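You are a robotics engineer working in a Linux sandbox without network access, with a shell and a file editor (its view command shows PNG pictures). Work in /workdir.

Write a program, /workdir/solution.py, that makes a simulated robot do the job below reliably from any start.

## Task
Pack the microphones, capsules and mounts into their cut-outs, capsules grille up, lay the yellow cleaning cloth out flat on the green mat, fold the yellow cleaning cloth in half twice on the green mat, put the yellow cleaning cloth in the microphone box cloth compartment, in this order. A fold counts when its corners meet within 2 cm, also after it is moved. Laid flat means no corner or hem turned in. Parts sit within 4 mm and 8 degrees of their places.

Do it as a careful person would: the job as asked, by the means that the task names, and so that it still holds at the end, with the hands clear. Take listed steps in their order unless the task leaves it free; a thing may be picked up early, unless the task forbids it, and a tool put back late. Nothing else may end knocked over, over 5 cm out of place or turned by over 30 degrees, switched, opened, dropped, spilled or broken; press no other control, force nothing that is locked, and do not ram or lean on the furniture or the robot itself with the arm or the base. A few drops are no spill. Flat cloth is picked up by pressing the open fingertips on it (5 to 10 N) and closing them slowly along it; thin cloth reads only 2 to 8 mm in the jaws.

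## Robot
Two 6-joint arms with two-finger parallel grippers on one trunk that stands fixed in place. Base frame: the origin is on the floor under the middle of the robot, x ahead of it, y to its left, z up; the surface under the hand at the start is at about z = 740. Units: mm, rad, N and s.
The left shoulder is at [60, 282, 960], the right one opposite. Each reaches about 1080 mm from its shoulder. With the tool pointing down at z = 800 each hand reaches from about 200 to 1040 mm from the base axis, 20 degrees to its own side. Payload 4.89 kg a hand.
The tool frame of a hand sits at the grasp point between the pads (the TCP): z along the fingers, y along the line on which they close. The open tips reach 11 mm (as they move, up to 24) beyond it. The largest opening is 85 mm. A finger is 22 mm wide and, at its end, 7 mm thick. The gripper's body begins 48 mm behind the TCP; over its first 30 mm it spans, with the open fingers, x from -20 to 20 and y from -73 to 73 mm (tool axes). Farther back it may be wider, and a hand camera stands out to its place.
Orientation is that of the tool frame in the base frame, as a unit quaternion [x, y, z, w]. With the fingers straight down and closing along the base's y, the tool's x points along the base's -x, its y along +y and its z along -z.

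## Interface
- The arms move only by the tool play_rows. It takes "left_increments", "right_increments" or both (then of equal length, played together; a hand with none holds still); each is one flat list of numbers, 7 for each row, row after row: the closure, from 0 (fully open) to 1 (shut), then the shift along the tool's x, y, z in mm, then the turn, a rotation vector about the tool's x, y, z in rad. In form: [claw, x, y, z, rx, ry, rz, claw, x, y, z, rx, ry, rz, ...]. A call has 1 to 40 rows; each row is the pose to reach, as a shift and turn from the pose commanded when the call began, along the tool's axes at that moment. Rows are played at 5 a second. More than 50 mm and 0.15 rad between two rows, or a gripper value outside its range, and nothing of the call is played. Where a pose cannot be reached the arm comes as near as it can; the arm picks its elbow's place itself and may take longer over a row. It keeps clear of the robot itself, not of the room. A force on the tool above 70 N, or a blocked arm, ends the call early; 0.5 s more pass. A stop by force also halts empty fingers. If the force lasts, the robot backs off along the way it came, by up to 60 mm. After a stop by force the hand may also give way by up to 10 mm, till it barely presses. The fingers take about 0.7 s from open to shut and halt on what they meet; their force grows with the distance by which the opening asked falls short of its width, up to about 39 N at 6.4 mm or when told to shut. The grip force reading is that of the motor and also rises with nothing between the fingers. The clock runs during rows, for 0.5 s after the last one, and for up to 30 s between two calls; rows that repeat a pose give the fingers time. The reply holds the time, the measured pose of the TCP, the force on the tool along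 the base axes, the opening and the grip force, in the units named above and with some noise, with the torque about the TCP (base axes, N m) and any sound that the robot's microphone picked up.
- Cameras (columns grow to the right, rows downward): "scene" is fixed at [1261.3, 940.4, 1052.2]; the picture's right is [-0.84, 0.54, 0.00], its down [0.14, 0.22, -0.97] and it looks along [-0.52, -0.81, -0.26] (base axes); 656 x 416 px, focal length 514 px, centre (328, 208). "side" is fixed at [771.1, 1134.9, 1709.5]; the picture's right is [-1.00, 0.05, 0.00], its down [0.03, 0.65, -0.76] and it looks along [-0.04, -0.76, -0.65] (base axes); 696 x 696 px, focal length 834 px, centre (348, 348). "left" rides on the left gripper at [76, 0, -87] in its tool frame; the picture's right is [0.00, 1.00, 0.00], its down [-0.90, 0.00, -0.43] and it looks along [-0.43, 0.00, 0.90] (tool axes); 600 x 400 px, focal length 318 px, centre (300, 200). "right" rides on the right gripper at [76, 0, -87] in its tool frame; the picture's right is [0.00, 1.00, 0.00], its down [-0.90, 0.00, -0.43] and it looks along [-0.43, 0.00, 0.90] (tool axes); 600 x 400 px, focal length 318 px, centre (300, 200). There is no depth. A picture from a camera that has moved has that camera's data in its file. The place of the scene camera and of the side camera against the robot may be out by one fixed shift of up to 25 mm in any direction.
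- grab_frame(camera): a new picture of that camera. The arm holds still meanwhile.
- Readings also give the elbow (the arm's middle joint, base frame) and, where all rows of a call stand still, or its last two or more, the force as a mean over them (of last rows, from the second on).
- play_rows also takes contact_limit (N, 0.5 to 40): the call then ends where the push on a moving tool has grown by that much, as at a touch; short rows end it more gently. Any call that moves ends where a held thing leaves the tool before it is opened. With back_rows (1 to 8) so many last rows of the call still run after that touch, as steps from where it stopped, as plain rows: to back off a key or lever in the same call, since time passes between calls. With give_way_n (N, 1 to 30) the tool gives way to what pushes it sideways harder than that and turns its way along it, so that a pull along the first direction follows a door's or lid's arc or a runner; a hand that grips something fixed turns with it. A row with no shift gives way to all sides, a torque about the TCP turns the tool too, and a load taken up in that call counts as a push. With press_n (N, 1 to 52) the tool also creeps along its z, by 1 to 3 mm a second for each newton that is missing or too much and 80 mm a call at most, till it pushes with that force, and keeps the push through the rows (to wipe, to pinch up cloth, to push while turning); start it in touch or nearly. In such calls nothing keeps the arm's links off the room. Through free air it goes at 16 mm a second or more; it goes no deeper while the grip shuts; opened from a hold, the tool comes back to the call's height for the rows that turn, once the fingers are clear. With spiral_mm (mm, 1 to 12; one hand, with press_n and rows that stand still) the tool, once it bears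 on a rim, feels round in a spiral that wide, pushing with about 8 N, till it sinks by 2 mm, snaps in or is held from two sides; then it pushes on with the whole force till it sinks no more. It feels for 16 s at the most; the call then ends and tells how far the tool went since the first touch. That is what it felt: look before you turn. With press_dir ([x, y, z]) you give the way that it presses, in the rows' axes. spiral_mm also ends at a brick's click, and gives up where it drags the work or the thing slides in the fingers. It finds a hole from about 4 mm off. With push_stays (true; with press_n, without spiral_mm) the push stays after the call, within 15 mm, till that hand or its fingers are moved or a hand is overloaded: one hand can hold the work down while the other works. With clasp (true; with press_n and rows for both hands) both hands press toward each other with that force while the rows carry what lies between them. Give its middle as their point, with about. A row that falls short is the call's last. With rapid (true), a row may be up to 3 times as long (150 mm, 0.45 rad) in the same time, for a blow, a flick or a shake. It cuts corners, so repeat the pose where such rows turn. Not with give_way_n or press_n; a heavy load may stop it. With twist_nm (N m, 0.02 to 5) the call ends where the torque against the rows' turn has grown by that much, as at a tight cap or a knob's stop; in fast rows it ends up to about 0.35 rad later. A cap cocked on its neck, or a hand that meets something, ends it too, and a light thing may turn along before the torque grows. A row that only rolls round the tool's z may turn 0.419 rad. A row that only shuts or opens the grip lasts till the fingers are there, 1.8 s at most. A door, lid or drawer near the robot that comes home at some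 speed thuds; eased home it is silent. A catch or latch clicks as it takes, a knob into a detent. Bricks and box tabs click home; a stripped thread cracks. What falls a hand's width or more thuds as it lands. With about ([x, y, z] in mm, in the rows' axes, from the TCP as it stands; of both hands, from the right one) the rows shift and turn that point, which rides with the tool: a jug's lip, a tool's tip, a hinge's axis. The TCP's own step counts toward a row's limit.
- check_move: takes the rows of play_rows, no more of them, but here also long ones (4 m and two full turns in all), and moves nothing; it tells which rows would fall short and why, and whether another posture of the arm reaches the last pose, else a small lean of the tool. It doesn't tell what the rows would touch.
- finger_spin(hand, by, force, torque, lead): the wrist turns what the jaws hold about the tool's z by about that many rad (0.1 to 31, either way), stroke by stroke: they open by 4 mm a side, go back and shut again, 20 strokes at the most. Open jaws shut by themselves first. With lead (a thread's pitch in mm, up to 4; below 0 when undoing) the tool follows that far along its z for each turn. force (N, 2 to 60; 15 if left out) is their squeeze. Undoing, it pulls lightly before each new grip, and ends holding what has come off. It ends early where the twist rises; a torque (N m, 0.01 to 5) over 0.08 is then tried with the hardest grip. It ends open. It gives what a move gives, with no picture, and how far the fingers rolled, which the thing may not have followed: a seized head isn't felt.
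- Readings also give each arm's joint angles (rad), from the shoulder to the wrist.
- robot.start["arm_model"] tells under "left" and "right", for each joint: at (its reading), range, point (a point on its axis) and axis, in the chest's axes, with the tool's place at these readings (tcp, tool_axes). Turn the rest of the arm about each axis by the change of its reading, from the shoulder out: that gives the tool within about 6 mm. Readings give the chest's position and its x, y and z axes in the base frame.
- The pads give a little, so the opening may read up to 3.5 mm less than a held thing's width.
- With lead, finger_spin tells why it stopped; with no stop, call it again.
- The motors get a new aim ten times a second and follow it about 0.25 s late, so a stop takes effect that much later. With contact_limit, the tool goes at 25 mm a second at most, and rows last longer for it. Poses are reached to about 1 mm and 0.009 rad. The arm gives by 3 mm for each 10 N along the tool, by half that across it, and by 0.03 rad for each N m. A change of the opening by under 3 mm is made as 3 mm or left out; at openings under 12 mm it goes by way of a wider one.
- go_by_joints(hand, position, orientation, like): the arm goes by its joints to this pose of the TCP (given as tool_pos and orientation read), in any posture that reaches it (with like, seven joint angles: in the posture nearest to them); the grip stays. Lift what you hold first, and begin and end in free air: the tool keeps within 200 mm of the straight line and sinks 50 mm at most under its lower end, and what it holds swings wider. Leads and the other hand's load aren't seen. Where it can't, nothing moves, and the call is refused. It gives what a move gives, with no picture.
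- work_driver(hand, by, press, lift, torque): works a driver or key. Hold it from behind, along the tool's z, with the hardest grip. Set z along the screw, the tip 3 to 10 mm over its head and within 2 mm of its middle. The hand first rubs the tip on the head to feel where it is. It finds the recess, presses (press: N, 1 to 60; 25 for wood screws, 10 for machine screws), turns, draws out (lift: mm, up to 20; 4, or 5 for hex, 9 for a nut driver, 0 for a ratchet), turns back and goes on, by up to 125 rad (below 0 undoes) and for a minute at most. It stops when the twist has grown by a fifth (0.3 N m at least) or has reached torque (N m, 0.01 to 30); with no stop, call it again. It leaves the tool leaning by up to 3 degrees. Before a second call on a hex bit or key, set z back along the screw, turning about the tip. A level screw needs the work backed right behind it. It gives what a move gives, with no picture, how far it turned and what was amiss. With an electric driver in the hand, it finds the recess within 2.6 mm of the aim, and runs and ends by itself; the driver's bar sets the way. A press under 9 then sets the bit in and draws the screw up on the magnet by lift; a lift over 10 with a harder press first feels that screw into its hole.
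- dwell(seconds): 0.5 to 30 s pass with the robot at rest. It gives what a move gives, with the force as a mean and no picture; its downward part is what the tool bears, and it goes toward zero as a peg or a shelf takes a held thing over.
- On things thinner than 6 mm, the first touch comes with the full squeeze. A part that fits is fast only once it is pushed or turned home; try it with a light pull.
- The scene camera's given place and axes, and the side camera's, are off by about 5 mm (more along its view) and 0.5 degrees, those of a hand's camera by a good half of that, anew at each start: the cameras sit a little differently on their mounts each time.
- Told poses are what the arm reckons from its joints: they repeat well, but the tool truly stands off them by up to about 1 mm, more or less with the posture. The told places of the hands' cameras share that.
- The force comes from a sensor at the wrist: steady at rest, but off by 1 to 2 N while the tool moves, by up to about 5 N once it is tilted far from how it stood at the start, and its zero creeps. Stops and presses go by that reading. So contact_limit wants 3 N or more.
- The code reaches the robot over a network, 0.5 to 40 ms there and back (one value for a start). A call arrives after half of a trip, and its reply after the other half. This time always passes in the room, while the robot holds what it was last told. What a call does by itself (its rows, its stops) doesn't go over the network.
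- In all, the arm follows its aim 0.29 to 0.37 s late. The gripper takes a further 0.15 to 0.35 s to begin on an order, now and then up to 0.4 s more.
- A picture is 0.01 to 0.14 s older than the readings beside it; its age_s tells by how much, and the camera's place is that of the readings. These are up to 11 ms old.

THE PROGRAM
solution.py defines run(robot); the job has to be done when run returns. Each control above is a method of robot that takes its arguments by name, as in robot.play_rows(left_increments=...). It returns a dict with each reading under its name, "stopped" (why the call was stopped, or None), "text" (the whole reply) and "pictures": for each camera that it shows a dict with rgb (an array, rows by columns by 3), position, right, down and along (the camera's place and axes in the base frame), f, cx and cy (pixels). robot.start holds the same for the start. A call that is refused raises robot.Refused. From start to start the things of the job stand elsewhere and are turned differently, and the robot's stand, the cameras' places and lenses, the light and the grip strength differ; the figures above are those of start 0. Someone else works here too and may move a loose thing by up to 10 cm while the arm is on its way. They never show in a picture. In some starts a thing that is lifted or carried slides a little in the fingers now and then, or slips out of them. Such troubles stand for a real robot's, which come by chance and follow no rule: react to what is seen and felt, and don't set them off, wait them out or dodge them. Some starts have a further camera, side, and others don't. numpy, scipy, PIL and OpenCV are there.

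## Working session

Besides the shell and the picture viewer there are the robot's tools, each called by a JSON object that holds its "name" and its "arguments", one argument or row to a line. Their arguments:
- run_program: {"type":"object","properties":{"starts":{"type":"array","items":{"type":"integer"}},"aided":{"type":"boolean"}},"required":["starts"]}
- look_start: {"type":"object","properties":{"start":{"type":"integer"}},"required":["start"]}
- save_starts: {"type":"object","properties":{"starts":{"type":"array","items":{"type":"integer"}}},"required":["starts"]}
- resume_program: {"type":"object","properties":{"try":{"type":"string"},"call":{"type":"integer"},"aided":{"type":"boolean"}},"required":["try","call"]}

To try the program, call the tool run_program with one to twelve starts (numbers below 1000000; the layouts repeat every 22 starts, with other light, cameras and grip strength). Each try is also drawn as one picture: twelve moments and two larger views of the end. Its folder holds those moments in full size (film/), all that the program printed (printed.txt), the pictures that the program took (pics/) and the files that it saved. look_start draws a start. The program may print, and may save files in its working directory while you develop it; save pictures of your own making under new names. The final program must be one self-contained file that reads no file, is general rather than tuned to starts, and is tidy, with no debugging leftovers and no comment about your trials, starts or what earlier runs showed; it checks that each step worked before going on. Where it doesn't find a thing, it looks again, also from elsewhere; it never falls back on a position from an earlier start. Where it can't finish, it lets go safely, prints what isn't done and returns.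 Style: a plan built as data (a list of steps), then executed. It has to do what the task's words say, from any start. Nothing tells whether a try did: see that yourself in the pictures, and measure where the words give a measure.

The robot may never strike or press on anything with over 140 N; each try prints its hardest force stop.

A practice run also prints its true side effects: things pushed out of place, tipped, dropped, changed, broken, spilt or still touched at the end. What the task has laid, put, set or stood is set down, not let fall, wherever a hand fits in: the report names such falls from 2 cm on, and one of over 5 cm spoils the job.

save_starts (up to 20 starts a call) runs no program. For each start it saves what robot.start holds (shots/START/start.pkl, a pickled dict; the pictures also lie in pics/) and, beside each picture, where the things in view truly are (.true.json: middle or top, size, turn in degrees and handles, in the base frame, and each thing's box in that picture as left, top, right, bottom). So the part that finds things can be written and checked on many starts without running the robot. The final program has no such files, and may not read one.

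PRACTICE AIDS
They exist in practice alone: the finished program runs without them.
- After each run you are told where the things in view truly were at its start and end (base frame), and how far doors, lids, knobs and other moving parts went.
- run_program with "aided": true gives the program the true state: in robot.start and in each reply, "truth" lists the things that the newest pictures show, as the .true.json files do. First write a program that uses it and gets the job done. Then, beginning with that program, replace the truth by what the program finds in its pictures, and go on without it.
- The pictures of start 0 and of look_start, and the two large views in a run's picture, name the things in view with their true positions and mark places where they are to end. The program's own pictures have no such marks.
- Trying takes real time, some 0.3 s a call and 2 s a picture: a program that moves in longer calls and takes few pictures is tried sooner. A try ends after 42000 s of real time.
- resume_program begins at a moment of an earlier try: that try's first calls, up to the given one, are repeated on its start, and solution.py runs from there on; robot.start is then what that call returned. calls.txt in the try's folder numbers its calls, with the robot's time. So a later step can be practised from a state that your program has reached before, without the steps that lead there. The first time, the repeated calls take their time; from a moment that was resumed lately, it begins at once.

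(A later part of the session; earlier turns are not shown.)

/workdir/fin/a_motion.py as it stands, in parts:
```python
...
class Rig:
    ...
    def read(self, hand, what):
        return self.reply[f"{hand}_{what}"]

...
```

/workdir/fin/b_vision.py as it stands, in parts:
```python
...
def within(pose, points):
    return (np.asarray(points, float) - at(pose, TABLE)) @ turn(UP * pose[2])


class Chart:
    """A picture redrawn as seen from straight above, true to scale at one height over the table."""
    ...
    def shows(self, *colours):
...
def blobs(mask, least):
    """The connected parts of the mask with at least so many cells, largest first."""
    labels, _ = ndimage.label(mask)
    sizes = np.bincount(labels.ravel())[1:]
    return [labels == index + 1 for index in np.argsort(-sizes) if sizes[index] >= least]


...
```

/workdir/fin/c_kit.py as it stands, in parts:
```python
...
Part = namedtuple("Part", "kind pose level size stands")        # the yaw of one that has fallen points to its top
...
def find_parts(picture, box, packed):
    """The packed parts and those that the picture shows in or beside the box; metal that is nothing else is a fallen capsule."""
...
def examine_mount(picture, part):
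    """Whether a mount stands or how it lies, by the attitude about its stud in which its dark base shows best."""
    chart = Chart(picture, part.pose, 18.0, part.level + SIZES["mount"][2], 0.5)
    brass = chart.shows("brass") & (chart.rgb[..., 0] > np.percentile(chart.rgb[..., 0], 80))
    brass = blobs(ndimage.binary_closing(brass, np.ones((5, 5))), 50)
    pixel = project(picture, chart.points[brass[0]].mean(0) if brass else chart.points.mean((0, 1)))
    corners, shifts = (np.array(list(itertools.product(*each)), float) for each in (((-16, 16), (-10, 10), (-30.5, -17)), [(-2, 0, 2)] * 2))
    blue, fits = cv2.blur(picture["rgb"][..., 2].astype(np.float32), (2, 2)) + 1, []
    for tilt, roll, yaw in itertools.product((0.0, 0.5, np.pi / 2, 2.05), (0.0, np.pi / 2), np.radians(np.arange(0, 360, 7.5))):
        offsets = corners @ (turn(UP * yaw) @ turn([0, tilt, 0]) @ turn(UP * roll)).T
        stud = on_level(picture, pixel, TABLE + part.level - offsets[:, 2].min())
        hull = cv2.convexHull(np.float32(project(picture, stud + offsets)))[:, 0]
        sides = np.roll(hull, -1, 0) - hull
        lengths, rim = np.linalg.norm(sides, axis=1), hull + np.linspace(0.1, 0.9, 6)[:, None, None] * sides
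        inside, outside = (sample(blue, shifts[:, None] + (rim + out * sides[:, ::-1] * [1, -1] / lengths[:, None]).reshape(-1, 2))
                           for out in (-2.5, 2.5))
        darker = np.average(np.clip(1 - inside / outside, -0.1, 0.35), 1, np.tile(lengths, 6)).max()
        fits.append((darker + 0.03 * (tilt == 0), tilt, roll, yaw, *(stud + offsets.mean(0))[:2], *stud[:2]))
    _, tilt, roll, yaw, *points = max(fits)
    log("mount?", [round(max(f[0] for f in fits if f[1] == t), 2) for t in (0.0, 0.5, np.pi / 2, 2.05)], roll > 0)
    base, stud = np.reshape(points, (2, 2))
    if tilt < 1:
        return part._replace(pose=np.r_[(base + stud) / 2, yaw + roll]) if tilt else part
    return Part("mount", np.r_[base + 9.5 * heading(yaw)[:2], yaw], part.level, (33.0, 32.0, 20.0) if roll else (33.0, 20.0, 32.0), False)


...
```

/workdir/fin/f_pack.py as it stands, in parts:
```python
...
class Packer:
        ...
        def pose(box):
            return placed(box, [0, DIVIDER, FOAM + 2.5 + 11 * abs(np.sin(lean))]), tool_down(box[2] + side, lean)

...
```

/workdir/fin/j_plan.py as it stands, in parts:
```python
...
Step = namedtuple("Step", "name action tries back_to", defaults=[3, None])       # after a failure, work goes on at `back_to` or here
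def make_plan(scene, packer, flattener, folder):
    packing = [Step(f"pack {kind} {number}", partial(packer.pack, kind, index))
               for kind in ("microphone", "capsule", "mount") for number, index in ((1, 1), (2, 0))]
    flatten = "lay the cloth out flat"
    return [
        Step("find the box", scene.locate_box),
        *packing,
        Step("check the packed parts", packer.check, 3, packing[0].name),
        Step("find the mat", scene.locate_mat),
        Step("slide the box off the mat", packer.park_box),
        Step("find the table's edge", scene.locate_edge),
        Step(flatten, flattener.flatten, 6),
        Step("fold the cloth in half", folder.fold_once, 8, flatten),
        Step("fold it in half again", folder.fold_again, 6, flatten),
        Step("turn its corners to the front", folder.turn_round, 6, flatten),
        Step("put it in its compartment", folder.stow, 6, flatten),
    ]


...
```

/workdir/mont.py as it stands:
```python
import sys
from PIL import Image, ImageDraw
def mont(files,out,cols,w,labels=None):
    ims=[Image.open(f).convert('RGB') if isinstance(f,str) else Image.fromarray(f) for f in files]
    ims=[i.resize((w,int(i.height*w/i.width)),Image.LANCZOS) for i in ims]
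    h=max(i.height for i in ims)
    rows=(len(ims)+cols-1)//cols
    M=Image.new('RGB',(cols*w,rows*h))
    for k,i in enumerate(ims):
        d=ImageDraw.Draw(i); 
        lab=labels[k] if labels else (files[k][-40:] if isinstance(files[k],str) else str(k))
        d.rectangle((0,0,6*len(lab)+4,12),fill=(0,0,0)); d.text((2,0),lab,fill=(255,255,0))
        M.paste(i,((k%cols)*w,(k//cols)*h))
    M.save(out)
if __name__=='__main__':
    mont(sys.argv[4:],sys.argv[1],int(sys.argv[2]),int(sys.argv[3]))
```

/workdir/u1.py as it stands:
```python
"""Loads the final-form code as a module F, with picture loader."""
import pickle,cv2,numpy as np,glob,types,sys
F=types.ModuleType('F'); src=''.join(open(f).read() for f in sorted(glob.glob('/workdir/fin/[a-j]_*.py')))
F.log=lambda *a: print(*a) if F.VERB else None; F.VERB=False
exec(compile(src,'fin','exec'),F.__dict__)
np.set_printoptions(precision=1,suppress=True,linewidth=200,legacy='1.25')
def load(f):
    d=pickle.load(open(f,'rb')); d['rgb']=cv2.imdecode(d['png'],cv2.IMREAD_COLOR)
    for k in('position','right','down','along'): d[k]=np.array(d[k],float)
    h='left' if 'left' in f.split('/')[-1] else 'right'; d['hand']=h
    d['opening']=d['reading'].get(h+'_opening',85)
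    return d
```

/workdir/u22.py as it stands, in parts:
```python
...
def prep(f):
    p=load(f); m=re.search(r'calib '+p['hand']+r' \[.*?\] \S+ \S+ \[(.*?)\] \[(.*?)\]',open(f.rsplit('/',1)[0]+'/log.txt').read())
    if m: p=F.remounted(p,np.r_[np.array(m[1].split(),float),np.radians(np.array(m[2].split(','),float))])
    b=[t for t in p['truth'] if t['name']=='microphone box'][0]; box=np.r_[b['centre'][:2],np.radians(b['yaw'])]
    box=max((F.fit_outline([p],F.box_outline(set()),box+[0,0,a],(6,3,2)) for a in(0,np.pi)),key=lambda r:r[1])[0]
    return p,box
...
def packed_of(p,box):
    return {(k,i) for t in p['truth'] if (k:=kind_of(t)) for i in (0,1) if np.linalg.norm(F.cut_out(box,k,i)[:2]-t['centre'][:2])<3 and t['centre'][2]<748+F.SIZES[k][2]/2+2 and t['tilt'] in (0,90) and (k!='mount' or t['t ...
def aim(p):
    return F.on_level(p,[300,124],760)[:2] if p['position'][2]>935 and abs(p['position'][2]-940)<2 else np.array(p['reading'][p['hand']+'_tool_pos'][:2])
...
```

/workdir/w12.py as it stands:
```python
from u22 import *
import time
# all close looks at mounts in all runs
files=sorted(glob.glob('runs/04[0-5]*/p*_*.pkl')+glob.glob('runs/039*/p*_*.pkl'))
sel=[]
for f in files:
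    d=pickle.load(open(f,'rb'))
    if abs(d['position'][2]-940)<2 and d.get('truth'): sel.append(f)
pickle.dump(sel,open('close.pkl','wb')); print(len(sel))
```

```bash
cd /workdir && cat > w13.py <<'E'
from u22 import *
def get(f):
    try: p,box=prep(f)
    except Exception: return None
    a=aim(p); T=[t for t in p['truth'] if 'mount' in t['name'] and np.linalg.norm(np.array(t['centre'][:2])-a)<25]
    if not T: return None
    t=min(T,key=lambda t:np.linalg.norm(np.array(t['centre'][:2])-a))
    qs=[q for q in F.find_parts(p,box,packed_of(p,box)) if q.kind=='mount' and np.linalg.norm(q.pose[:2]-t['centre'][:2])<22]
    if not qs: return None
    return f,p,box,t,qs[0]
if __name__=='__main__':
    with Pool(2) as P: R=[r for r in P.map(get,pickle.load(open('close.pkl','rb'))) if r]
    pickle.dump([(f,p,box,t,tuple(q)) for f,p,box,t,q in R],open('mounts.pkl','wb')); print(len(R))
E
OMP_NUM_THREADS=1 python3 w13.py; cat > w14.py <<'E'
from u22 import *
R=pickle.load(open('mounts.pkl','rb'))
def one(r):
    f,p,box,t,q=r; q=F.Part(*q); L=[]; F.log=lambda *a:L.append(a)
    e=F.examine_mount(p,q); ok=e.stands==(t['tilt']<60)
    return ok,f"{f[5:23]} tilt {t['tilt']} z{t['foot_top_z']} lvl {q.level} box {F.within(box,np.array(t['centre']))[:2].round()} d0 {np.linalg.norm(q.pose[:2]-t['centre'][:2]):.0f} d {np.linalg.norm(e.pose[:2]-t['centre'][:2]):.0f} {L[-1][1:]}"
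with Pool(2) as P:
    out=P.map(one,R)
for ok,s in out:
    if not ok or len(sys.argv)>1: print('ok ' if ok else 'BAD',s)
print(sum(o for o,_ in out),len(out))
E
OMP_NUM_THREADS=1 python3 w14.py all
```

```text
Traceback (most recent call last):
  File "/workdir/w13.py", line 12, in <module>
    with Pool(2) as P: R=[r for r in P.map(get,pickle.load(open('close.pkl','rb'))) if r]
                                     ~~~~~^^^^^^^^^^^^^^^^^^^^^^^^^^^^^^^^^^^^^^^^^
multiprocessing.pool.MaybeEncodingError: Error sending result: '[None, None, None, None, None, None, None, None, None, None, ('runs/042_start2248/p055_left.pkl', {'position': array([608.4,  28.8, 938.8]), 'right': array([ 0.6,  0.8, -0. ]), 'down': array([ 0.8, -0.5,  0.3]), 'along': array([ 0.3, -0.2, -0.9]), 'f': 317.5, 'cx': 300.0, 'cy': 200.0, 'age_s': 0.026, 'png': array([137,  80,  78, ...,  66,  96, 130], dtype=uint8), 'truth': [{'name': 'microphone box', 'centre': [676.0, 77.0, 754.0], 'size': [250.0, 340.0, 28.0], 'yaw': -143.0, 'tilt': 0, 'foot_top_z': [740.0, 768.0]}, {'name': 'pencil microphone', 'centre': [635.0, 207.0, 759.0], 'size': [20.0, 20.0, 120.0], 'yaw': 127.0, 'tilt': 90, 'foot_top_z': [746.0, 772.0]}, {'name': 'microphone capsule', 'centre': [564.0, 152.0, 762.0], 'size': [21.0, 21.0, 28.0], 'yaw': -121.0, 'tilt': 0, 'foot_top_z': [748.0, 776.0]}, {'name': 'swivel mount', 'centre': [620.0, 30.0, 758.0], 'size': [20.0, 32.0, 33.0], 'yaw': 121.0, 'tilt': 90, 'foot_top_z': [748.0, 768.0]}, {'name': 'pencil microphone', 'centre': [666.0, 167.0, 759.0], 'size': [20.0, 20.0, 120.0], 'yaw': -53.0, 'tilt': 90, 'foot_top_z': [748.0, 769.0]}, {'name': 'microphone capsule', 'centre': [593.0, 112.0, 762.0], 'size': [21.0, 21.0, 28.0], 'yaw': 31.0, 'tilt': 0, 'foot_top_z': [748.0, 776.0]}, {'name': 'swivel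 mount', 'centre': [525.0, 129.0, 764.0], 'size': [20.0, 32.0, 33.0], 'yaw': 37.0, 'tilt': 0, 'foot_top_z': [748.0, 781.0]}, {'name': 'yellow cleaning cloth', 'centre': [1053.0, 503.0, 759.0], 'corners': [[1022.0, 622.0, 751.0], [947.0, 532.0, 765.0], [1036.0, 389.0, 741.0], [1120.0, 516.0, 757.0]], 'top_z': 797.0, 'own_corners': [[1036.0, 389.0, 741.0], [1058.0, 484.0, 741.0], [1103.0, 602.0, 743.0], [964.0, 476.0, 742.0]], 'lies_open': 0.29}, {'name': 'green mat', 'top': [845.0, 279.0, 740.0], 'size': [400.0, 370.0], 'yaw': -135.0}, {'name': 'microphone box cloth compartment', 'top': [714.0, 27.0, 748.0], 'size': [234.0, 198.0], 'yaw': -143.0}, {'name': 'red jack lead', 'centre': [592.0, -211.0, 743.0], 'corners': [[549.0, -151.0, 742.0], [533.0, -167.0, 742.0], [636.0, -280.0, 747.0], [662.0, -255.0, 747.0]], 'top_z': 747.0}, {'name': 'red jack plug', 'centre': [687.0, -279.0, 747.0], 'size': [14.0, 14.0, 74.0], 'yaw': -135.0, 'tilt': 90, 'foot_top_z': [740.0, 754.0]}, {'name': 'blue jack lead', 'centre': [543.0, -260.0, 743.0], 'corners': [[499.0, -201.0, 742.0], [483.0, -216.0, 742.0], [587.0, -330.0, 747.0], [612.0, -304.0, 747.0]], 'top_z': 747.0}, {'name': 'red jack plug', 'centre': [661.0, -305.0, 747.0], 'size': [14.0, 14.0, 74.0], 'yaw': -135.0, 'tilt': 90, 'foot_top_z': [740.0, 754.0]}, {'name': 'blue jack plug', 'centre': [637.0, -329.0, 747.0], 'size': [14.0, 14.0, 74.0], 'yaw': -135.0, 'tilt': 90, 'foot_top_z': [740.0, 754.0]}, {'name': 'blue jack plug', 'centre': [612.0, -354.0, 747.0], 'size': [14.0, 14.0, 74.0], 'yaw': -135.0, 'tilt': 90, 'foot_top_z': [740.0, 754.0]}], 'reading': {'stopped': None, 'time': 407.6, 'left_tool_pos': [665.0, -5.7, 845.5], 'left_orientation': [0.3, 0.952, 0.015, -0.049], 'left_force': [0.6, -0.1, -0.1], 'left_mean force': [0.67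, 0.11, 0.37], 'left_ft_torque': [0.03, 0.09, 0.01], 'left_opening': 85.2, 'left_grip_force': 0.0, 'left_joint angles': [0.436, 0.778, 0.0, 1.23, 1.908, 1.588, -0.173], 'left_elbow': [327.1, 286.9, 1262.9], 'right_tool_pos': [399.7, -377.3, 1064.0], 'right_orientation': [0.0, 1.0, 0.001, 0.001], 'right_force': [0.2, -0.8, 0.2], 'right_mean force': [-0.06, -0.8, 0.27], 'right_ft_torque': [0.11, 0.04, 0.01], 'right_opening': 85.2, 'right_grip_force': 0.1, 'right_joint angles': [-0.278, -0.424, 0.0, 2.1, 1.677, 1.569, -0.278], 'right_elbow': [-106.0, -364.9, 1347.0], "left joints allow a turn about the tool's z of": [2.793, -3.142], 'chest position': [-0.1, 0.0, 960.1], 'chest axes': [[1.0, 0.0, 0.0], [0.0, 1.0, 0.0], [0.0, 0.0, 1.0]]}, 'call': 214, 'rgb': array([[[134, 107,  76],
        [134, 106,  77],
        [133, 107,  77],
        ...,
        [131, 121, 109],
        [130, 120, 107],
        [125, 116, 102]],

       [[133, 107,  76],
        [134, 108,  77],
        [133, 106,  75],
        ...,
        [140, 131, 117],
        [137, 128, 114],
        [136, 126, 112]],

       [[133, 108,  76],
        [132, 106,  75],
        [133, 105,  75],
        ...,
        [151, 141, 127],
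        [148, 138, 124],
        [142, 133, 121]],

       ...,

       [[ 22,  18,  15],
        [ 22,  18,  15],
        [ 24,  19,  16],
        ...,
        [  5,   4,   4],
        [  5,   5,   3],
        [  6,   4,   4]],

       [[ 23,  19,  16],
        [ 22,  18,  15],
        [ 23,  18,  14],
        ...,
        [  6,   5,   5],
        [  5,   4,   3],
        [  5,   2,   3]],

       [[ 26,  22,  19],
        [ 23,  20,  16],
        [ 24,  20,  16],
        ...,
        [  7,   6,   5],
        [  8,   7,   5],
        [  7,   5,   6]]], dtype=uint8), 'hand': 'left', 'opening': 85.2}, array([674.4,  75.3,  -2.5]), {'name': 'swivel mount', 'centre': [620.0, 30.0, 758.0], 'size': [20.0, 32.0, 33.0], 'yaw': 121.0, 'tilt': 90, 'foot_top_z': [748.0, 768.0]}, Part(kind='mount', pose=array([624.2,  22.7,   2.2]), level=8.0, size=(32.0, 20.0, 33.0), stands=True)), None, ('runs/042_start2248/p065_left.pkl', {'position': array([604.9,  30.2, 938.5]), 'right': array([ 0.6,  0.8, -0. ]), 'down': array([ 0.8, -0.5,  0.3]), 'along': array([ 0.3, -0.2, -0.9]), 'f': 317.5, 'cx': 300.0, 'cy': 200.0, 'age_s': 0.023, 'png': array([137,  80,  78, ...,  66,  96, 130], dtype=uint8), 'truth': [{'name': 'microphone box', 'centre': [676.0, 77.0, 754.0], 'size': [250.0, 340.0, 28.0], 'yaw': -143.0, 'tilt': 0, 'foot_top_z': [740.0, 768.0]}, {'name': 'pencil microphone', 'centre': [635.0, 207.0, 759.0], 'size': [20.0, 20.0, 120.0], 'yaw': 127.0, 'tilt': 90, 'foot_top_z': [746.0, 772.0]}, {'name': 'microphone capsule', 'centre': [564.0, 152.0, 762.0], 'size': [21.0, 21.0, 28.0], 'yaw': -121.0, 'tilt': 0, 'foot_top_z': [748.0, 776.0]}, {'name': 'swivel mount', 'centre': [620.0, 25.0, 758.0], 'size': [20.0, 32.0, 33.0], 'yaw': 121.0, 'tilt': 90, 'foot_top_z': [748.0, 768.0]}, {'name':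 'pencil microphone', 'centre': [666.0, 167.0, 759.0], 'size': [20.0, 20.0, 120.0], 'yaw': -53.0, 'tilt': 90, 'foot_top_z': [748.0, 769.0]}, {'name': 'microphone capsule', 'centre': [593.0, 112.0, 762.0], 'size': [21.0, 21.0, 28.0], 'yaw': 31.0, 'tilt': 0, 'foot_top_z': [748.0, 776.0]}, {'name': 'swivel mount', 'centre': [525.0, 129.0, 764.0], 'size': [20.0, 32.0, 33.0], 'yaw': 37.0, 'tilt': 0, 'foot_top_z': [748.0, 781.0]}, {'name': 'yellow cleaning cloth', 'centre': [1053.0, 503.0, 759.0], 'corners': [[1022.0, 622.0, 751.0], [947.0, 532.0, 765.0], [1036.0, 389.0, 741.0], [1120.0, 516.0, 757.0]], 'top_z': 797.0, 'own_corners': [[1036.0, 389.0, 741.0], [1058.0, 484.0, 741.0], [1103.0, 602.0, 743.0], [964.0, 476.0, 742.0]], 'lies_open': 0.29}, {'name': 'green mat', 'top': [845.0, 279.0, 740.0], 'size': [400.0, 370.0], 'yaw': -135.0}, {'name': 'microphone box cloth compartment', 'top': [714.0, 27.0, 748.0], 'size': [234.0, 198.0], 'yaw': -143.0}, {'name': 'red jack lead', 'centre': [592.0, -211.0, 743.0], 'corners': [[549.0, -151.0, 742.0], [533.0, -167.0, 742.0], [636.0, -280.0, 747.0], [662.0, -255.0, 747.0]], 'top_z': 747.0}, {'name': 'red jack plug', 'centre': [687.0, -279.0, 747.0], 'size': [14.0, 14.0, 74.0], 'yaw': -135.0, 'tilt': 90, 'foot_top_z': [740.0, 754.0]}, {'name': 'blue jack lead', 'centre': [543.0, -260.0, 743.0], 'corners': [[499.0, -201.0, 742.0], [483.0, -216.0, 742.0], [587.0, -330.0, 747.0], [612.0, -304.0, 747.0]], 'top_z': 747.0}, {'name': 'red jack plug', 'centre': [661.0, -305.0, 747.0], 'size': [14.0, 14.0, 74.0], 'yaw': -135.0, 'tilt': 90, 'foot_top_z': [740.0, 754.0]}, {'name': 'blue jack plug', 'centre': [637.0, -329.0, 747.0], 'size': [14.0, 14.0, 74.0], 'yaw': -135.0, 'tilt': 90, 'foot_top_z': [740.0, 754.0]}, {'name': 'blue jack plug', 'centre':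 [612.0, -354.0, 747.0], 'size': [14.0, 14.0, 74.0], 'yaw': -135.0, 'tilt': 90, 'foot_top_z': [740.0, 754.0]}], 'reading': {'stopped': None, 'time': 457.4, 'left_tool_pos': [661.7, -4.5, 845.5], 'left_orientation': [0.3, 0.952, 0.016, -0.049], 'left_force': [1.0, 0.0, -0.1], 'left_mean force': [0.88, -0.2, 0.02], 'left_ft_torque': [0.02, 0.14, 0.01], 'left_opening': 84.7, 'left_grip_force': 0.1, 'left_joint angles': [0.438, 0.77, 0.0, 1.246, 1.915, 1.59, -0.173], 'left_elbow': [325.1, 288.0, 1265.0], 'right_tool_pos': [399.8, -377.3, 1064.0], 'right_orientation': [0.0, 1.0, 0.001, 0.001], 'right_force': [-1.0, -0.3, 0.5], 'right_mean force': [-0.95, -0.34, 0.49], 'right_ft_torque': [0.04, -0.14, -0.01], 'right_opening': 85.2, 'right_grip_force': 0.0, 'right_joint angles': [-0.278, -0.424, 0.0, 2.1, 1.677, 1.569, -0.278], 'right_elbow': [-106.0, -364.9, 1347.0], "left joints allow a turn about the tool's z of": [2.793, -3.142], 'chest position': [-0.1, 0.0, 960.1], 'chest axes': [[1.0, 0.0, 0.0], [0.0, 1.0, 0.0], [0.0, 0.0, 1.0]]}, 'call': 244, 'rgb': array([[[134, 106,  75],
        [136, 108,  77],
        [136, 109,  77],
        ...,
        [ 81,  75,  67],
        [ 70,  64,  59],
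        [ 53,  50,  46]],

       [[136, 107,  75],
        [136, 108,  77],
        [137, 110,  79],
        ...,
        [ 86,  78,  69],
        [ 86,  79,  71],
        [ 88,  83,  74]],

       [[136, 108,  76],
        [135, 108,  76],
        [137, 109,  76],
        ...,
        [ 99,  91,  79],
        [ 89,  81,  70],
        [ 90,  82,  72]],

       ...,

       [[ 25,  22,  18],
        [ 24,  22,  18],
        [ 24,  20,  17],
        ...,
        [  6,   4,   4],
        [  5,   3,   3],
        [  4,   2,   3]],

       [[ 27,  24,  21],
        [ 25,  22,  18],
        [ 23,  20,  17],
        ...,
        [  7,   6,   5],
        [  6,   4,   4],
        [  5,   3,   3]],

       [[ 29,  24,  19],
        [ 26,  22,  18],
        [ 25,  22,  18],
        ...,
        [  5,   5,   5],
        [  7,   5,   5],
        [  6,   5,   4]]], dtype=uint8), 'hand': 'left', 'opening': 84.7}, array([674.6,  75.3,  -2.5]), {'name': 'swivel mount', 'centre': [620.0, 25.0, 758.0], 'size': [20.0, 32.0, 33.0], 'yaw': 121.0, 'tilt': 90, 'foot_top_z': [748.0, 768.0]}, Part(kind='mount', pose=array([624.6,  17.9,   2.5]), level=8.0, size=(32.0, 20.0, 33.0), stands=True)), ('runs/042_start2248/p070_left.pkl', {'position': array([615.9,  24.7, 938.4]), 'right': array([0.6, 0.8, 0. ]), 'down': array([ 0.8, -0.5,  0.3]), 'along': array([ 0.3, -0.2, -0.9]), 'f': 317.5, 'cx': 300.0, 'cy': 200.0, 'age_s': 0.043, 'png': array([137,  80,  78, ...,  66,  96, 130], dtype=uint8), 'truth': [{'name': 'microphone box', 'centre': [676.0, 77.0, 754.0], 'size': [250.0, 340.0, 28.0], 'yaw': -143.0, 'tilt': 0, 'foot_top_z': [740.0, 768.0]}, {'name': 'pencil microphone', 'centre': [635.0, 207.0, 759.0], 'size': [20.0, 20.0, 120.0], 'yaw': 127.0, 'tilt': 90, 'foot_top_z': [746.0, 772.0]}, {'name':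 'microphone capsule', 'centre': [564.0, 152.0, 762.0], 'size': [21.0, 21.0, 28.0], 'yaw': -121.0, 'tilt': 0, 'foot_top_z': [748.0, 776.0]}, {'name': 'swivel mount', 'centre': [624.0, 21.0, 758.0], 'size': [20.0, 32.0, 33.0], 'yaw': 120.0, 'tilt': 90, 'foot_top_z': [748.0, 768.0]}, {'name': 'pencil microphone', 'centre': [666.0, 167.0, 759.0], 'size': [20.0, 20.0, 120.0], 'yaw': -53.0, 'tilt': 90, 'foot_top_z': [748.0, 769.0]}, {'name': 'microphone capsule', 'centre': [593.0, 112.0, 762.0], 'size': [21.0, 21.0, 28.0], 'yaw': 31.0, 'tilt': 0, 'foot_top_z': [748.0, 776.0]}, {'name': 'swivel mount', 'centre': [525.0, 129.0, 764.0], 'size': [20.0, 32.0, 33.0], 'yaw': 37.0, 'tilt': 0, 'foot_top_z': [748.0, 781.0]}, {'name': 'yellow cleaning cloth', 'centre': [1053.0, 503.0, 759.0], 'corners': [[1022.0, 622.0, 751.0], [947.0, 532.0, 765.0], [1036.0, 389.0, 741.0], [1120.0, 516.0, 757.0]], 'top_z': 797.0, 'own_corners': [[1036.0, 389.0, 741.0], [1058.0, 484.0, 741.0], [1103.0, 602.0, 743.0], [964.0, 476.0, 742.0]], 'lies_open': 0.29}, {'name': 'green mat', 'top': [845.0, 279.0, 740.0], 'size': [400.0, 370.0], 'yaw': -135.0}, {'name': 'microphone box cloth compartment', 'top': [714.0, 27.0, 748.0], 'size': [234.0, 198.0], 'yaw': -143.0}, {'name': 'red jack lead', 'centre': [592.0, -211.0, 743.0], 'corners': [[549.0, -151.0, 742.0], [533.0, -167.0, 742.0], [636.0, -280.0, 747.0], [662.0, -255.0, 747.0]], 'top_z': 747.0}, {'name': 'red jack plug', 'centre': [687.0, -279.0, 747.0], 'size': [14.0, 14.0, 74.0], 'yaw': -135.0, 'tilt': 90, 'foot_top_z': [740.0, 754.0]}, {'name': 'blue jack lead', 'centre': [543.0, -260.0, 743.0], 'corners': [[499.0, -201.0, 742.0], [483.0, -216.0, 742.0], [587.0, -330.0, 747.0], [612.0, -304.0, 747.0]], 'top_z': 747.0}, {'name': 'red jack plug', 'centre':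 [661.0, -305.0, 747.0], 'size': [14.0, 14.0, 74.0], 'yaw': -135.0, 'tilt': 90, 'foot_top_z': [740.0, 754.0]}, {'name': 'blue jack plug', 'centre': [637.0, -329.0, 747.0], 'size': [14.0, 14.0, 74.0], 'yaw': -135.0, 'tilt': 90, 'foot_top_z': [740.0, 754.0]}, {'name': 'blue jack plug', 'centre': [612.0, -354.0, 747.0], 'size': [14.0, 14.0, 74.0], 'yaw': -135.0, 'tilt': 90, 'foot_top_z': [740.0, 754.0]}], 'reading': {'stopped': None, 'time': 486.1, 'left_tool_pos': [672.6, -10.2, 845.5], 'left_orientation': [0.303, 0.952, 0.018, -0.048], 'left_force': [0.7, 0.7, 1.0], 'left_mean force': [0.6, 0.22, 0.72], 'left_ft_torque': [-0.12, 0.1, 0.01], 'left_opening': 85.2, 'left_grip_force': 0.1, 'left_joint angles': [0.44, 0.798, 0.0, 1.194, 1.894, 1.593, -0.175], 'left_elbow': [331.9, 284.2, 1257.0], 'right_tool_pos': [399.7, -377.4, 1064.0], 'right_orientation': [0.0, 1.0, 0.001, 0.001], 'right_force': [-0.2, -1.8, -0.2], 'right_mean force': [-0.12, -1.74, -0.2], 'right_ft_torque': [0.24, -0.03, -0.01], 'right_opening': 85.2, 'right_grip_force': 0.0, 'right_joint angles': [-0.279, -0.424, 0.0, 2.1, 1.677, 1.569, -0.279], 'right_elbow': [-106.0, -364.9, 1347.0], "left joints allow a turn about the tool's z of": [2.793, -3.142], 'chest position': [-0.1, 0.0, 960.1], 'chest axes': [[1.0, 0.0, 0.0], [0.0, 1.0, 0.0], [0.0, 0.0, 1.0]]}, 'call': 259, 'rgb': array([[[137, 113,  80],
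        [134, 109,  77],
        [133, 109,  75],
        ...,
        [127, 116, 104],
        [128, 117, 105],
        [133, 123, 110]],

       [[132, 108,  75],
        [131, 107,  74],
        [133, 108,  75],
        ...,
        [109,  99,  88],
        [111, 101,  90],
        [114, 106,  93]],

       [[131, 105,  73],
        [130, 106,  73],
        [132, 106,  73],
        ...,
        [101,  91,  82],
        [102,  92,  83],
        [107,  99,  87]],

       ...,

       [[ 24,  21,  18],
        [ 25,  21,  16],
        [ 26,  22,  18],
        ...,
        [  6,   6,   5],
        [  5,   4,   3],
        [  5,   4,   3]],

       [[ 21,  19,  15],
        [ 23,  19,  15],
        [ 25,  22,  17],
        ...,
        [  8,   8,   6],
        [  7,   5,   4],
        [  6,   5,   4]],

       [[ 22,  18,  15],
        [ 22,  20,  16],
        [ 24,  21,  17],
        ...,
        [  8,   8,   6],
        [  5,   4,   3],
        [  4,   2,   2]]], dtype=uint8), 'hand': 'left', 'opening': 85.2}, array([674.2,  75.4,  -2.5]), {'name': 'swivel mount', 'centre': [624.0, 21.0, 758.0], 'size': [20.0, 32.0, 33.0], 'yaw': 120.0, 'tilt': 90, 'foot_top_z': [748.0, 768.0]}, Part(kind='mount', pose=array([629.5,  14.7,   2.5]), level=8.0, size=(32.0, 20.0, 33.0), stands=True)), ('runs/042_start2248/p075_left.pkl', {'position': array([624.7,  32.3, 938.7]), 'right': array([ 0.6,  0.8, -0. ]), 'down': array([ 0.8, -0.5,  0.3]), 'along': array([ 0.3, -0.2, -0.9]), 'f': 317.5, 'cx': 300.0, 'cy': 200.0, 'age_s': 0.021, 'png': array([137,  80,  78, ...,  66,  96, 130], dtype=uint8), 'truth': [{'name': 'microphone box', 'centre': [676.0, 77.0, 754.0], 'size': [250.0, 340.0, 28.0], 'yaw': -143.0, 'tilt': 0, 'foot_top_z': [740.0, 768.0]}, {'name': 'pencil microphone', 'centre':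 [635.0, 207.0, 759.0], 'size': [20.0, 20.0, 120.0], 'yaw': 127.0, 'tilt': 90, 'foot_top_z': [746.0, 772.0]}, {'name': 'microphone capsule', 'centre': [564.0, 152.0, 762.0], 'size': [21.0, 21.0, 28.0], 'yaw': -121.0, 'tilt': 0, 'foot_top_z': [748.0, 776.0]}, {'name': 'swivel mount', 'centre': [640.0, 31.0, 758.0], 'size': [20.0, 32.0, 33.0], 'yaw': 117.0, 'tilt': 90, 'foot_top_z': [748.0, 768.0]}, {'name': 'pencil microphone', 'centre': [666.0, 167.0, 759.0], 'size': [20.0, 20.0, 120.0], 'yaw': -53.0, 'tilt': 90, 'foot_top_z': [748.0, 769.0]}, {'name': 'microphone capsule', 'centre': [593.0, 112.0, 762.0], 'size': [21.0, 21.0, 28.0], 'yaw': 31.0, 'tilt': 0, 'foot_top_z': [748.0, 776.0]}, {'name': 'swivel mount', 'centre': [525.0, 129.0, 764.0], 'size': [20.0, 32.0, 33.0], 'yaw': 37.0, 'tilt': 0, 'foot_top_z': [748.0, 781.0]}, {'name': 'yellow cleaning cloth', 'centre': [1053.0, 503.0, 759.0], 'corners': [[1022.0, 622.0, 751.0], [947.0, 532.0, 765.0], [1036.0, 389.0, 741.0], [1120.0, 516.0, 757.0]], 'top_z': 797.0, 'own_corners': [[1036.0, 389.0, 741.0], [1058.0, 484.0, 741.0], [1103.0, 602.0, 743.0], [964.0, 476.0, 742.0]], 'lies_open': 0.29}, {'name': 'green mat', 'top': [845.0, 279.0, 740.0], 'size': [400.0, 370.0], 'yaw': -135.0}, {'name': 'microphone box cloth compartment', 'top': [714.0, 27.0, 748.0], 'size': [234.0, 198.0], 'yaw': -143.0}, {'name': 'red jack lead', 'centre': [592.0, -211.0, 743.0], 'corners': [[549.0, -151.0, 742.0], [533.0, -167.0, 742.0], [636.0, -280.0, 747.0], [662.0, -255.0, 747.0]], 'top_z': 747.0}, {'name': 'red jack plug', 'centre': [687.0, -279.0, 747.0], 'size': [14.0, 14.0, 74.0], 'yaw': -135.0, 'tilt': 90, 'foot_top_z': [740.0, 754.0]}, {'name': 'blue jack lead', 'centre': [543.0, -260.0, 743.0], 'corners': [[499.0, -201.0, 742.0], [483.0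, -216.0, 742.0], [587.0, -330.0, 747.0], [612.0, -304.0, 747.0]], 'top_z': 747.0}, {'name': 'red jack plug', 'centre': [661.0, -305.0, 747.0], 'size': [14.0, 14.0, 74.0], 'yaw': -135.0, 'tilt': 90, 'foot_top_z': [740.0, 754.0]}, {'name': 'blue jack plug', 'centre': [637.0, -329.0, 747.0], 'size': [14.0, 14.0, 74.0], 'yaw': -135.0, 'tilt': 90, 'foot_top_z': [740.0, 754.0]}, {'name': 'blue jack plug', 'centre': [612.0, -354.0, 747.0], 'size': [14.0, 14.0, 74.0], 'yaw': -135.0, 'tilt': 90, 'foot_top_z': [740.0, 754.0]}], 'reading': {'stopped': None, 'time': 509.3, 'left_tool_pos': [682.1, -1.6, 845.7], 'left_orientation': [0.291, 0.955, 0.013, -0.049], 'left_force': [0.9, 0.1, 0.5], 'left_mean force': [0.86, -0.2, 0.1], 'left_ft_torque': [-0.02, 0.12, 0.01], 'left_opening': 85.2, 'left_grip_force': 0.0, 'left_joint angles': [0.421, 0.803, 0.0, 1.183, 1.887, 1.585, -0.171], 'left_elbow': [336.2, 288.9, 1255.0], 'right_tool_pos': [399.7, -377.4, 1064.0], 'right_orientation': [0.0, 1.0, 0.001, 0.001], 'right_force': [-0.5, -0.9, -0.3], 'right_mean force': [-0.65, -0.87, -0.38], 'right_ft_torque': [0.12, -0.09, -0.01], 'right_opening': 85.2, 'right_grip_force': 0.0, 'right_joint angles': [-0.279, -0.424, 0.0, 2.1, 1.677, 1.569, -0.279], 'right_elbow': [-106.0, -364.9, 1347.0], "left joints allow a turn about the tool's z of": [2.793, -3.142], 'chest position': [-0.1, 0.0, 960.1], 'chest axes': [[1.0, 0.0, 0.0], [0.0, 1.0, 0.0], [0.0, 0.0, 1.0]]}, 'call': 274, 'rgb': array([[[130, 102,  71],
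        [131, 105,  73],
        [132, 105,  73],
        ...,
        [187, 175, 157],
        [187, 175, 156],
        [184, 173, 154]],

       [[131, 105,  73],
        [131, 104,  73],
        [131, 104,  72],
        ...,
        [184, 172, 156],
        [184, 172, 155],
        [182, 170, 152]],

       [[131, 106,  74],
        [131, 104,  73],
        [130, 103,  72],
        ...,
        [179, 167, 151],
        [181, 168, 153],
        [181, 169, 153]],

       ...,

       [[ 24,  19,  15],
        [ 25,  21,  18],
        [ 25,  22,  18],
        ...,
        [  8,   7,   5],
        [  7,   5,   4],
        [  7,   6,   5]],

       [[ 26,  20,  16],
        [ 26,  22,  19],
        [ 25,  21,  18],
        ...,
        [  7,   6,   5],
        [  8,   6,   5],
        [  5,   5,   3]],

       [[ 25,  22,  17],
        [ 26,  21,  18],
        [ 25,  21,  17],
        ...,
        [  5,   5,   4],
        [  7,   5,   5],
        [  7,   5,   4]]], dtype=uint8), 'hand': 'left', 'opening': 85.2}, array([677.4,  77.4,  -2.5]), {'name': 'swivel mount', 'centre': [640.0, 31.0, 758.0], 'size': [20.0, 32.0, 33.0], 'yaw': 117.0, 'tilt': 90, 'foot_top_z': [748.0, 768.0]}, Part(kind='mount', pose=array([644.5,  24.8,   2.5]), level=8.0, size=(32.0, 20.0, 33.0), stands=True)), None, None, None, None, None, None, None, None, None, None, None, None, None, None, None, None, None]'. Reason: 'PicklingError("Can't pickle <class 'F.Part'>: import of module 'F' failed")'
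Traceback (most recent call last):
  File "/workdir/w14.py", line 2, in <module>
    R=pickle.load(open('mounts.pkl','rb'))
                  ~~~~^^^^^^^^^^^^^^^^^^^
FileNotFoundError: [Errno 2] No such file or directory: 'mounts.pkl'
```

```bash
cd /workdir
sed -i 's/return f,p,box,t,qs\[0\]/return f,p,box,t,tuple(qs[0])/' w13.py; OMP_NUM_THREADS=1 python3 w13.py 2>&1 | cut -c1-200 | tail -3; OMP_NUM_THREADS=1 python3 w14.py all 2>&1 | cut -c1-150 | tail -70
```

```text
36
ok  042_start2245/p053 tilt 0 z[758.0, 791.0] lvl 18.0 box [ 76. -96.] d0 1 d 1 ([0.17, 0.13, 0.09, 0.14], True)
ok  042_start2245/p060 tilt 90 z[748.0, 768.0] lvl 8.0 box [35. 11.] d0 4 d 2 ([0.16, 0.21, 0.21, 0.25], True)
ok  042_start2245/p065 tilt 90 z[748.0, 768.0] lvl 8.0 box [35. 11.] d0 3 d 2 ([0.19, 0.19, 0.21, 0.26], True)
ok  042_start2245/p075 tilt 90 z[748.0, 768.0] lvl 8.0 box [20. 18.] d0 4 d 2 ([0.16, 0.19, 0.2, 0.25], True)
ok  042_start2246/p037 tilt 0 z[748.0, 781.0] lvl 8.0 box [31.  8.] d0 1 d 1 ([0.33, 0.18, 0.05, 0.1], True)
ok  042_start2246/p040 tilt 90 z[748.0, 768.0] lvl 8.0 box [59. 28.] d0 10 d 3 ([0.2, 0.22, 0.21, 0.25], True)
ok  042_start2246/p043 tilt 90 z[748.0, 768.0] lvl 8.0 box [57. 31.] d0 10 d 4 ([0.17, 0.2, 0.22, 0.25], True)
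ok  042_start2246/p048 tilt 90 z[748.0, 768.0] lvl 8.0 box [39. 41.] d0 8 d 4 ([0.19, 0.2, 0.23, 0.25], True)
ok  042_start2246/p053 tilt 0 z[748.0, 781.0] lvl 8.0 box [-51.   1.] d0 1 d 1 ([0.32, 0.15, 0.03, 0.08], True)
ok  042_start2246/p059 tilt 90 z[748.0, 768.0] lvl 8.0 box [56. 44.] d0 7 d 4 ([0.18, 0.2, 0.24, 0.24], True)
ok  042_start2246/p064 tilt 90 z[748.0, 768.0] lvl 8.0 box [53. 43.] d0 12 d 4 ([0.2, 0.21, 0.23, 0.27], True)
ok  042_start2246/p066 tilt 90 z[748.0, 768.0] lvl 8.0 box [-10.  15.] d0 16 d 1 ([0.15, 0.17, 0.32, 0.32], True)
ok  042_start2246/p068 tilt 90 z[748.0, 768.0] lvl 8.0 box [-13.  15.] d0 12 d 0 ([0.15, 0.12, 0.3, 0.31], True)
ok  042_start2246/p070 tilt 0 z[748.0, 781.0] lvl 8.0 box [-15.  21.] d0 1 d 1 ([0.33, 0.18, 0.09, 0.17], True)
ok  042_start2248/p055 tilt 90 z[748.0, 768.0] lvl 8.0 box [71.  4.] d0 8 d 3 ([0.19, 0.19, 0.21, 0.25], True)
ok  042_start2248/p065 tilt 90 z[748.0, 768.0] lvl 8.0 box [74.  8.] d0 8 d 3 ([0.19, 0.19, 0.21, 0.24], True)
ok  042_start2248/p070 tilt 90 z[748.0, 768.0] lvl 8.0 box [73. 14.] d0 8 d 2 ([0.2, 0.2, 0.2, 0.27], True)
ok  042_start2248/p075 tilt 90 z[748.0, 768.0] lvl 8.0 box [58. 15.] d0 8 d 2 ([0.19, 0.2, 0.2, 0.27], True)
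ok  042_start2253/p056 tilt 91 z[748.0, 783.0] lvl 18.0 box [ 88. -80.] d0 18 d 2 ([0.12, 0.15, 0.15, 0.17], True)
ok  042_start2253/p076 tilt 91 z[748.0, 783.0] lvl 18.0 box [ 88. -79.] d0 20 d 1 ([0.14, 0.13, 0.15, 0.18], True)
ok  042_start2253/p083 tilt 91 z[748.0, 783.0] lvl 18.0 box [ 88. -79.] d0 21 d 4 ([0.12, 0.17, 0.2, 0.24], False)
ok  042_start2255/p083 tilt 0 z[758.0, 791.0] lvl 18.0 box [ 81. -60.] d0 1 d 1 ([0.21, 0.15, 0.18, 0.12], True)
ok  042_start2264/p049 tilt 34 z[748.0, 793.0] lvl 18.0 box [  90. -134.] d0 9 d 3 ([0.18, 0.25, 0.18, 0.22], True)
BAD 042_start2264/p052 tilt 34 z[748.0, 793.0] lvl 18.0 box [  91. -138.] d0 9 d 6 ([0.15, 0.19, 0.2, 0.23], False)
BAD 042_start2264/p053 tilt 34 z[748.0, 793.0] lvl 8.0 box [-88. 132.] d0 9 d 14 ([0.15, 0.24, 0.24, 0.23], True)
BAD 042_start2264/p055 tilt 34 z[748.0, 793.0] lvl 8.0 box [-89. 132.] d0 7 d 3 ([0.16, 0.24, 0.22, 0.25], False)
BAD 042_start2264/p059 tilt 29 z[749.0, 796.0] lvl 8.0 box [-94. 133.] d0 7 d 9 ([0.19, 0.2, 0.17, 0.2], True)
ok  042_start2264/p066 tilt 90 z[748.0, 768.0] lvl 8.0 box [-61. 105.] d0 7 d 0 ([0.15, 0.13, 0.25, 0.29], True)
ok  042_start2264/p074 tilt 90 z[748.0, 768.0] lvl 8.0 box [-65.  95.] d0 8 d 0 ([0.15, 0.13, 0.26, 0.29], True)
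ok  042_start2264/p081 tilt 90 z[748.0, 768.0] lvl 8.0 box [-65.  95.] d0 7 d 1 ([0.15, 0.13, 0.25, 0.27], True)
ok  045_start2267/p032 tilt 0 z[748.0, 781.0] lvl 8.0 box [60. 23.] d0 1 d 1 ([0.33, 0.15, 0.02, 0.16], True)
ok  045_start2269/p019 tilt 0 z[748.0, 781.0] lvl 8.0 box [-45.  36.] d0 1 d 1 ([0.34, 0.17, 0.19, 0.22], True)
BAD 045_start2279/p039 tilt 90 z[748.0, 768.0] lvl 8.0 box [ 8. 50.] d0 8 d 5 ([0.16, 0.19, 0.09, 0.11], False)
ok  045_start2279/p063 tilt 90 z[748.0, 768.0] lvl 8.0 box [ 3. 41.] d0 9 d 1 ([0.16, 0.12, 0.26, 0.28], True)
ok  045_start2279/p075 tilt 90 z[748.0, 768.0] lvl 8.0 box [ 0. 44.] d0 8 d 1 ([0.16, 0.14, 0.24, 0.29], True)
BAD 045_start2279/p084 tilt 90 z[748.0, 768.0] lvl 8.0 box [-22.  39.] d0 9 d 4 ([0.16, 0.2, 0.12, 0.13], False)
30 36
```

```bash
cd /workdir && sed -i 's/<2 and d.get/<6 and d.get/' w12.py && python3 w12.py && sed -i 's/a=aim(p)/a=F.on_level(p,[300,124],760)[:2]/' w13.py && OMP_NUM_THREADS=1 python3 w13.py 2>&1 | cut -c1-200 | tail -3; cat > w15.py <<'E'
from u22 import *
from scipy import ndimage
R=pickle.load(open('mounts.pkl','rb')); ims=[];labs=[]
for f,p,box,t,q in R:
    if not any(a in f for a in sys.argv[1:]): continue
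    part=F.Part(*q); chart=F.Chart(p,part.pose,18.0,part.level+33,0.5)
    brass=chart.shows("brass")&(chart.rgb[...,0]>np.percentile(chart.rgb[...,0],80)); b=F.blobs(ndimage.binary_closing(brass,np.ones((5,5))),50)
    im=np.clip(chart.rgb,0,255).astype(np.uint8); m=np.dstack([brass*255,b[0]*255 if b else 0*brass,chart.shows('brass')*255]).astype(np.uint8)
    ims.append(cv2.resize(np.vstack([im,m]),None,fx=2.5,fy=2.5)); labs.append(f[14:23])
mont(ims[:20],'v/a.jpg',10,ims[0].shape[1],labs)
E
python3 w15.py 2279 2245
```

```text
257
61
```

View /workdir/v/a.jpg

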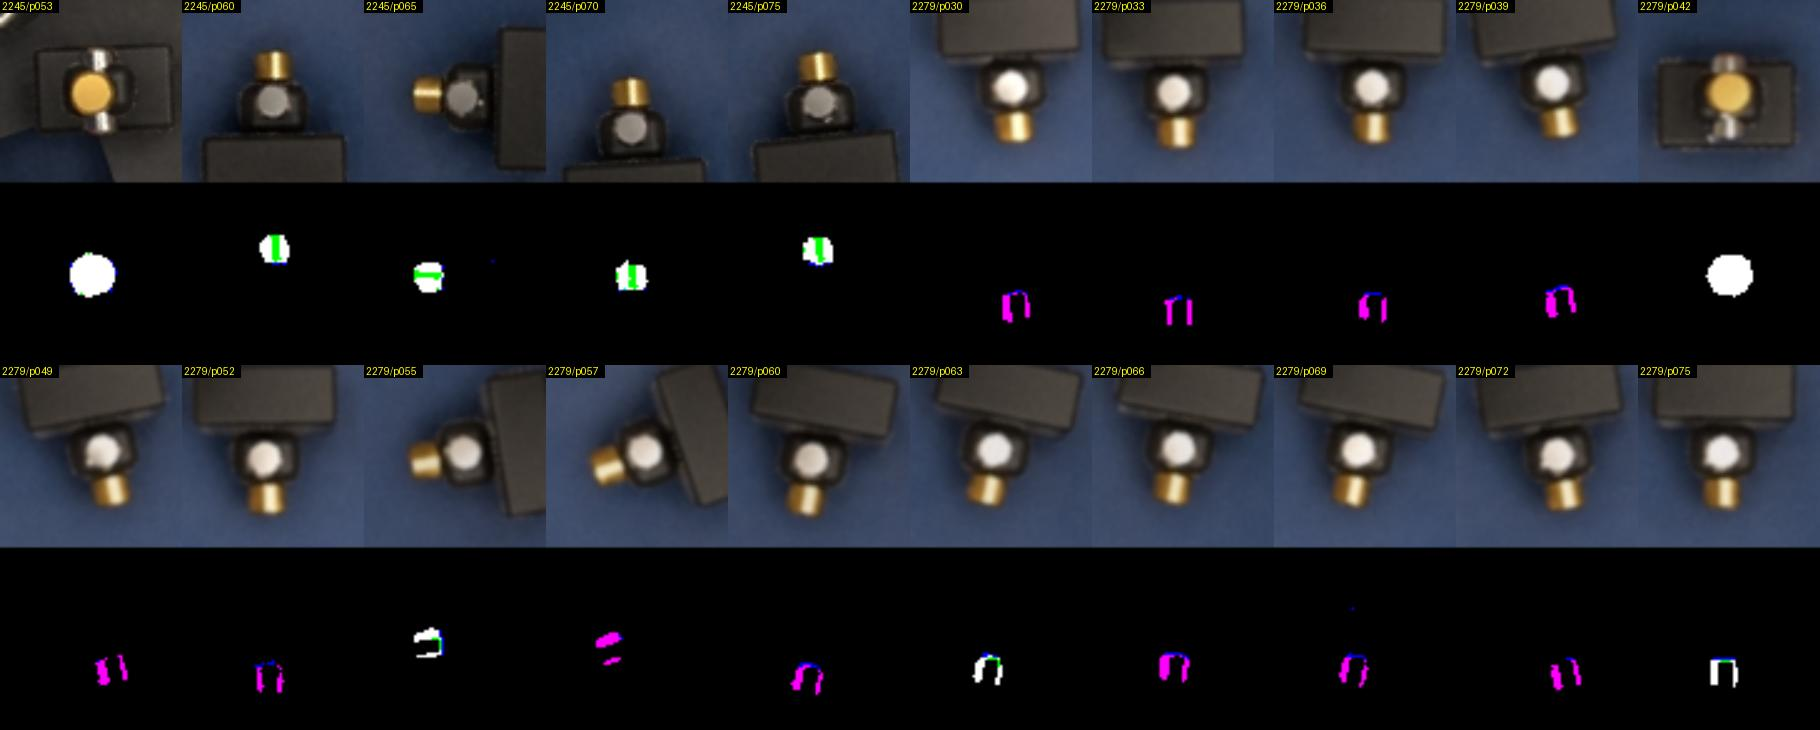

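```bash
cd /workdir && sed -i 's/brass = blobs(ndimage.binary_closing(brass, np.ones((5, 5))), 50)/brass = blobs(ndimage.binary_closing(brass, np.ones((11, 11))), 30)/' fin/c_kit.py && OMP_NUM_THREADS=1 python3 w14.py all 2>&1 | cut -c1-150 | grep -E "BAD|2279|^[0-9]"
```

```text
BAD 042_start2264/p052 tilt 34 z[748.0, 793.0] lvl 18.0 box [  91. -138.] d0 9 d 6 ([0.15, 0.19, 0.2, 0.23], False)
BAD 042_start2264/p057 tilt 29 z[749.0, 796.0] lvl 8.0 box [  94. -138.] d0 6 d 11 ([0.17, 0.18, 0.2, 0.21], False)
BAD 042_start2264/p063 tilt 101 z[752.0, 781.0] lvl 18.0 box [ 98. -71.] d0 12 d 12 ([0.24, 0.16, 0.22, 0.24], True)
ok  045_start2279/p030 tilt 90 z[748.0, 768.0] lvl 8.0 box [15. 35.] d0 7 d 1 ([0.16, 0.14, 0.25, 0.28], True)
ok  045_start2279/p033 tilt 90 z[748.0, 768.0] lvl 8.0 box [18. 34.] d0 8 d 2 ([0.16, 0.12, 0.26, 0.28], True)
ok  045_start2279/p036 tilt 90 z[748.0, 768.0] lvl 8.0 box [14. 42.] d0 8 d 2 ([0.17, 0.11, 0.25, 0.28], True)
ok  045_start2279/p039 tilt 90 z[748.0, 768.0] lvl 8.0 box [ 8. 50.] d0 8 d 1 ([0.16, 0.14, 0.25, 0.28], True)
ok  045_start2279/p042 tilt 0 z[748.0, 781.0] lvl 8.0 box [-55.   6.] d0 1 d 1 ([0.33, 0.15, 0.01, 0.1], True)
ok  045_start2279/p049 tilt 90 z[748.0, 768.0] lvl 8.0 box [-4. 47.] d0 8 d 2 ([0.17, 0.15, 0.23, 0.29], True)
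ok  045_start2279/p052 tilt 90 z[748.0, 768.0] lvl 8.0 box [-11.  42.] d0 8 d 2 ([0.17, 0.12, 0.26, 0.3], True)
ok  045_start2279/p055 tilt 90 z[748.0, 768.0] lvl 8.0 box [-8. 43.] d0 8 d 1 ([0.16, 0.15, 0.23, 0.27], True)
ok  045_start2279/p057 tilt 90 z[748.0, 768.0] lvl 8.0 box [-18.  32.] d0 8 d 1 ([0.17, 0.15, 0.23, 0.27], True)
ok  045_start2279/p060 tilt 90 z[748.0, 768.0] lvl 8.0 box [-9. 36.] d0 7 d 2 ([0.17, 0.13, 0.26, 0.28], True)
ok  045_start2279/p063 tilt 90 z[748.0, 768.0] lvl 8.0 box [ 3. 41.] d0 9 d 2 ([0.16, 0.12, 0.27, 0.27], True)
ok  045_start2279/p066 tilt 90 z[748.0, 768.0] lvl 8.0 box [18. 49.] d0 8 d 1 ([0.16, 0.14, 0.23, 0.26], True)
ok  045_start2279/p069 tilt 90 z[748.0, 768.0] lvl 8.0 box [ 3. 45.] d0 8 d 2 ([0.16, 0.12, 0.26, 0.28], True)
ok  045_start2279/p072 tilt 90 z[748.0, 768.0] lvl 8.0 box [-12.  43.] d0 7 d 1 ([0.16, 0.13, 0.26, 0.28], True)
ok  045_start2279/p075 tilt 90 z[748.0, 768.0] lvl 8.0 box [ 0. 44.] d0 8 d 1 ([0.16, 0.14, 0.25, 0.28], True)
ok  045_start2279/p078 tilt 90 z[748.0, 768.0] lvl 8.0 box [-2. 44.] d0 9 d 1 ([0.16, 0.12, 0.27, 0.28], True)
ok  045_start2279/p081 tilt 90 z[748.0, 768.0] lvl 8.0 box [-19.  41.] d0 6 d 1 ([0.16, 0.12, 0.27, 0.28], True)
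ok  045_start2279/p084 tilt 90 z[748.0, 768.0] lvl 8.0 box [-22.  39.] d0 9 d 2 ([0.16, 0.14, 0.23, 0.28], True)
ok  045_start2279/p086 tilt 0 z[748.0, 781.0] lvl 8.0 box [-58.  97.] d0 1 d 1 ([0.32, 0.18, 0.04, 0.14], True)
58 61
```

```bash
cd /workdir && python3 - <<'E'
p='fin/j_plan.py'; s=open(p).read()
s=s.replace('''folder.stow, 6, flatten),
''','''folder.stow, 6, flatten),
        Step("check the packed parts again", packer.check, 1),
''')
open(p,'w').write(s)
E
cat wall.py; ls shots | head -50 | tr '\n' ' '; ls shots/15 shots/15/pics; ls -d runs/*start15 runs/*start37 runs/*start2215 runs/*start2017 runs/*2237 runs/*2259 runs/*2281 2>/dev/null
```

```text
WALL[0]=900
0 1 10 11 12 13 14 15 16 17 18 19 2 20 21 22 23 3 4 44 45 5 6 7 8 9 shots/15:
pics
start.pkl

shots/15/pics:
000_left.json
000_left.png
000_left.true.json
000_right.json
000_right.png
000_right.true.json
000_scene.json
000_scene.png
000_scene.true.json
000_side.json
000_side.png
000_side.true.json
runs/010_start15
runs/012_start15
runs/013_start15
runs/018_start15
runs/034_start2017
runs/042_start2259
```

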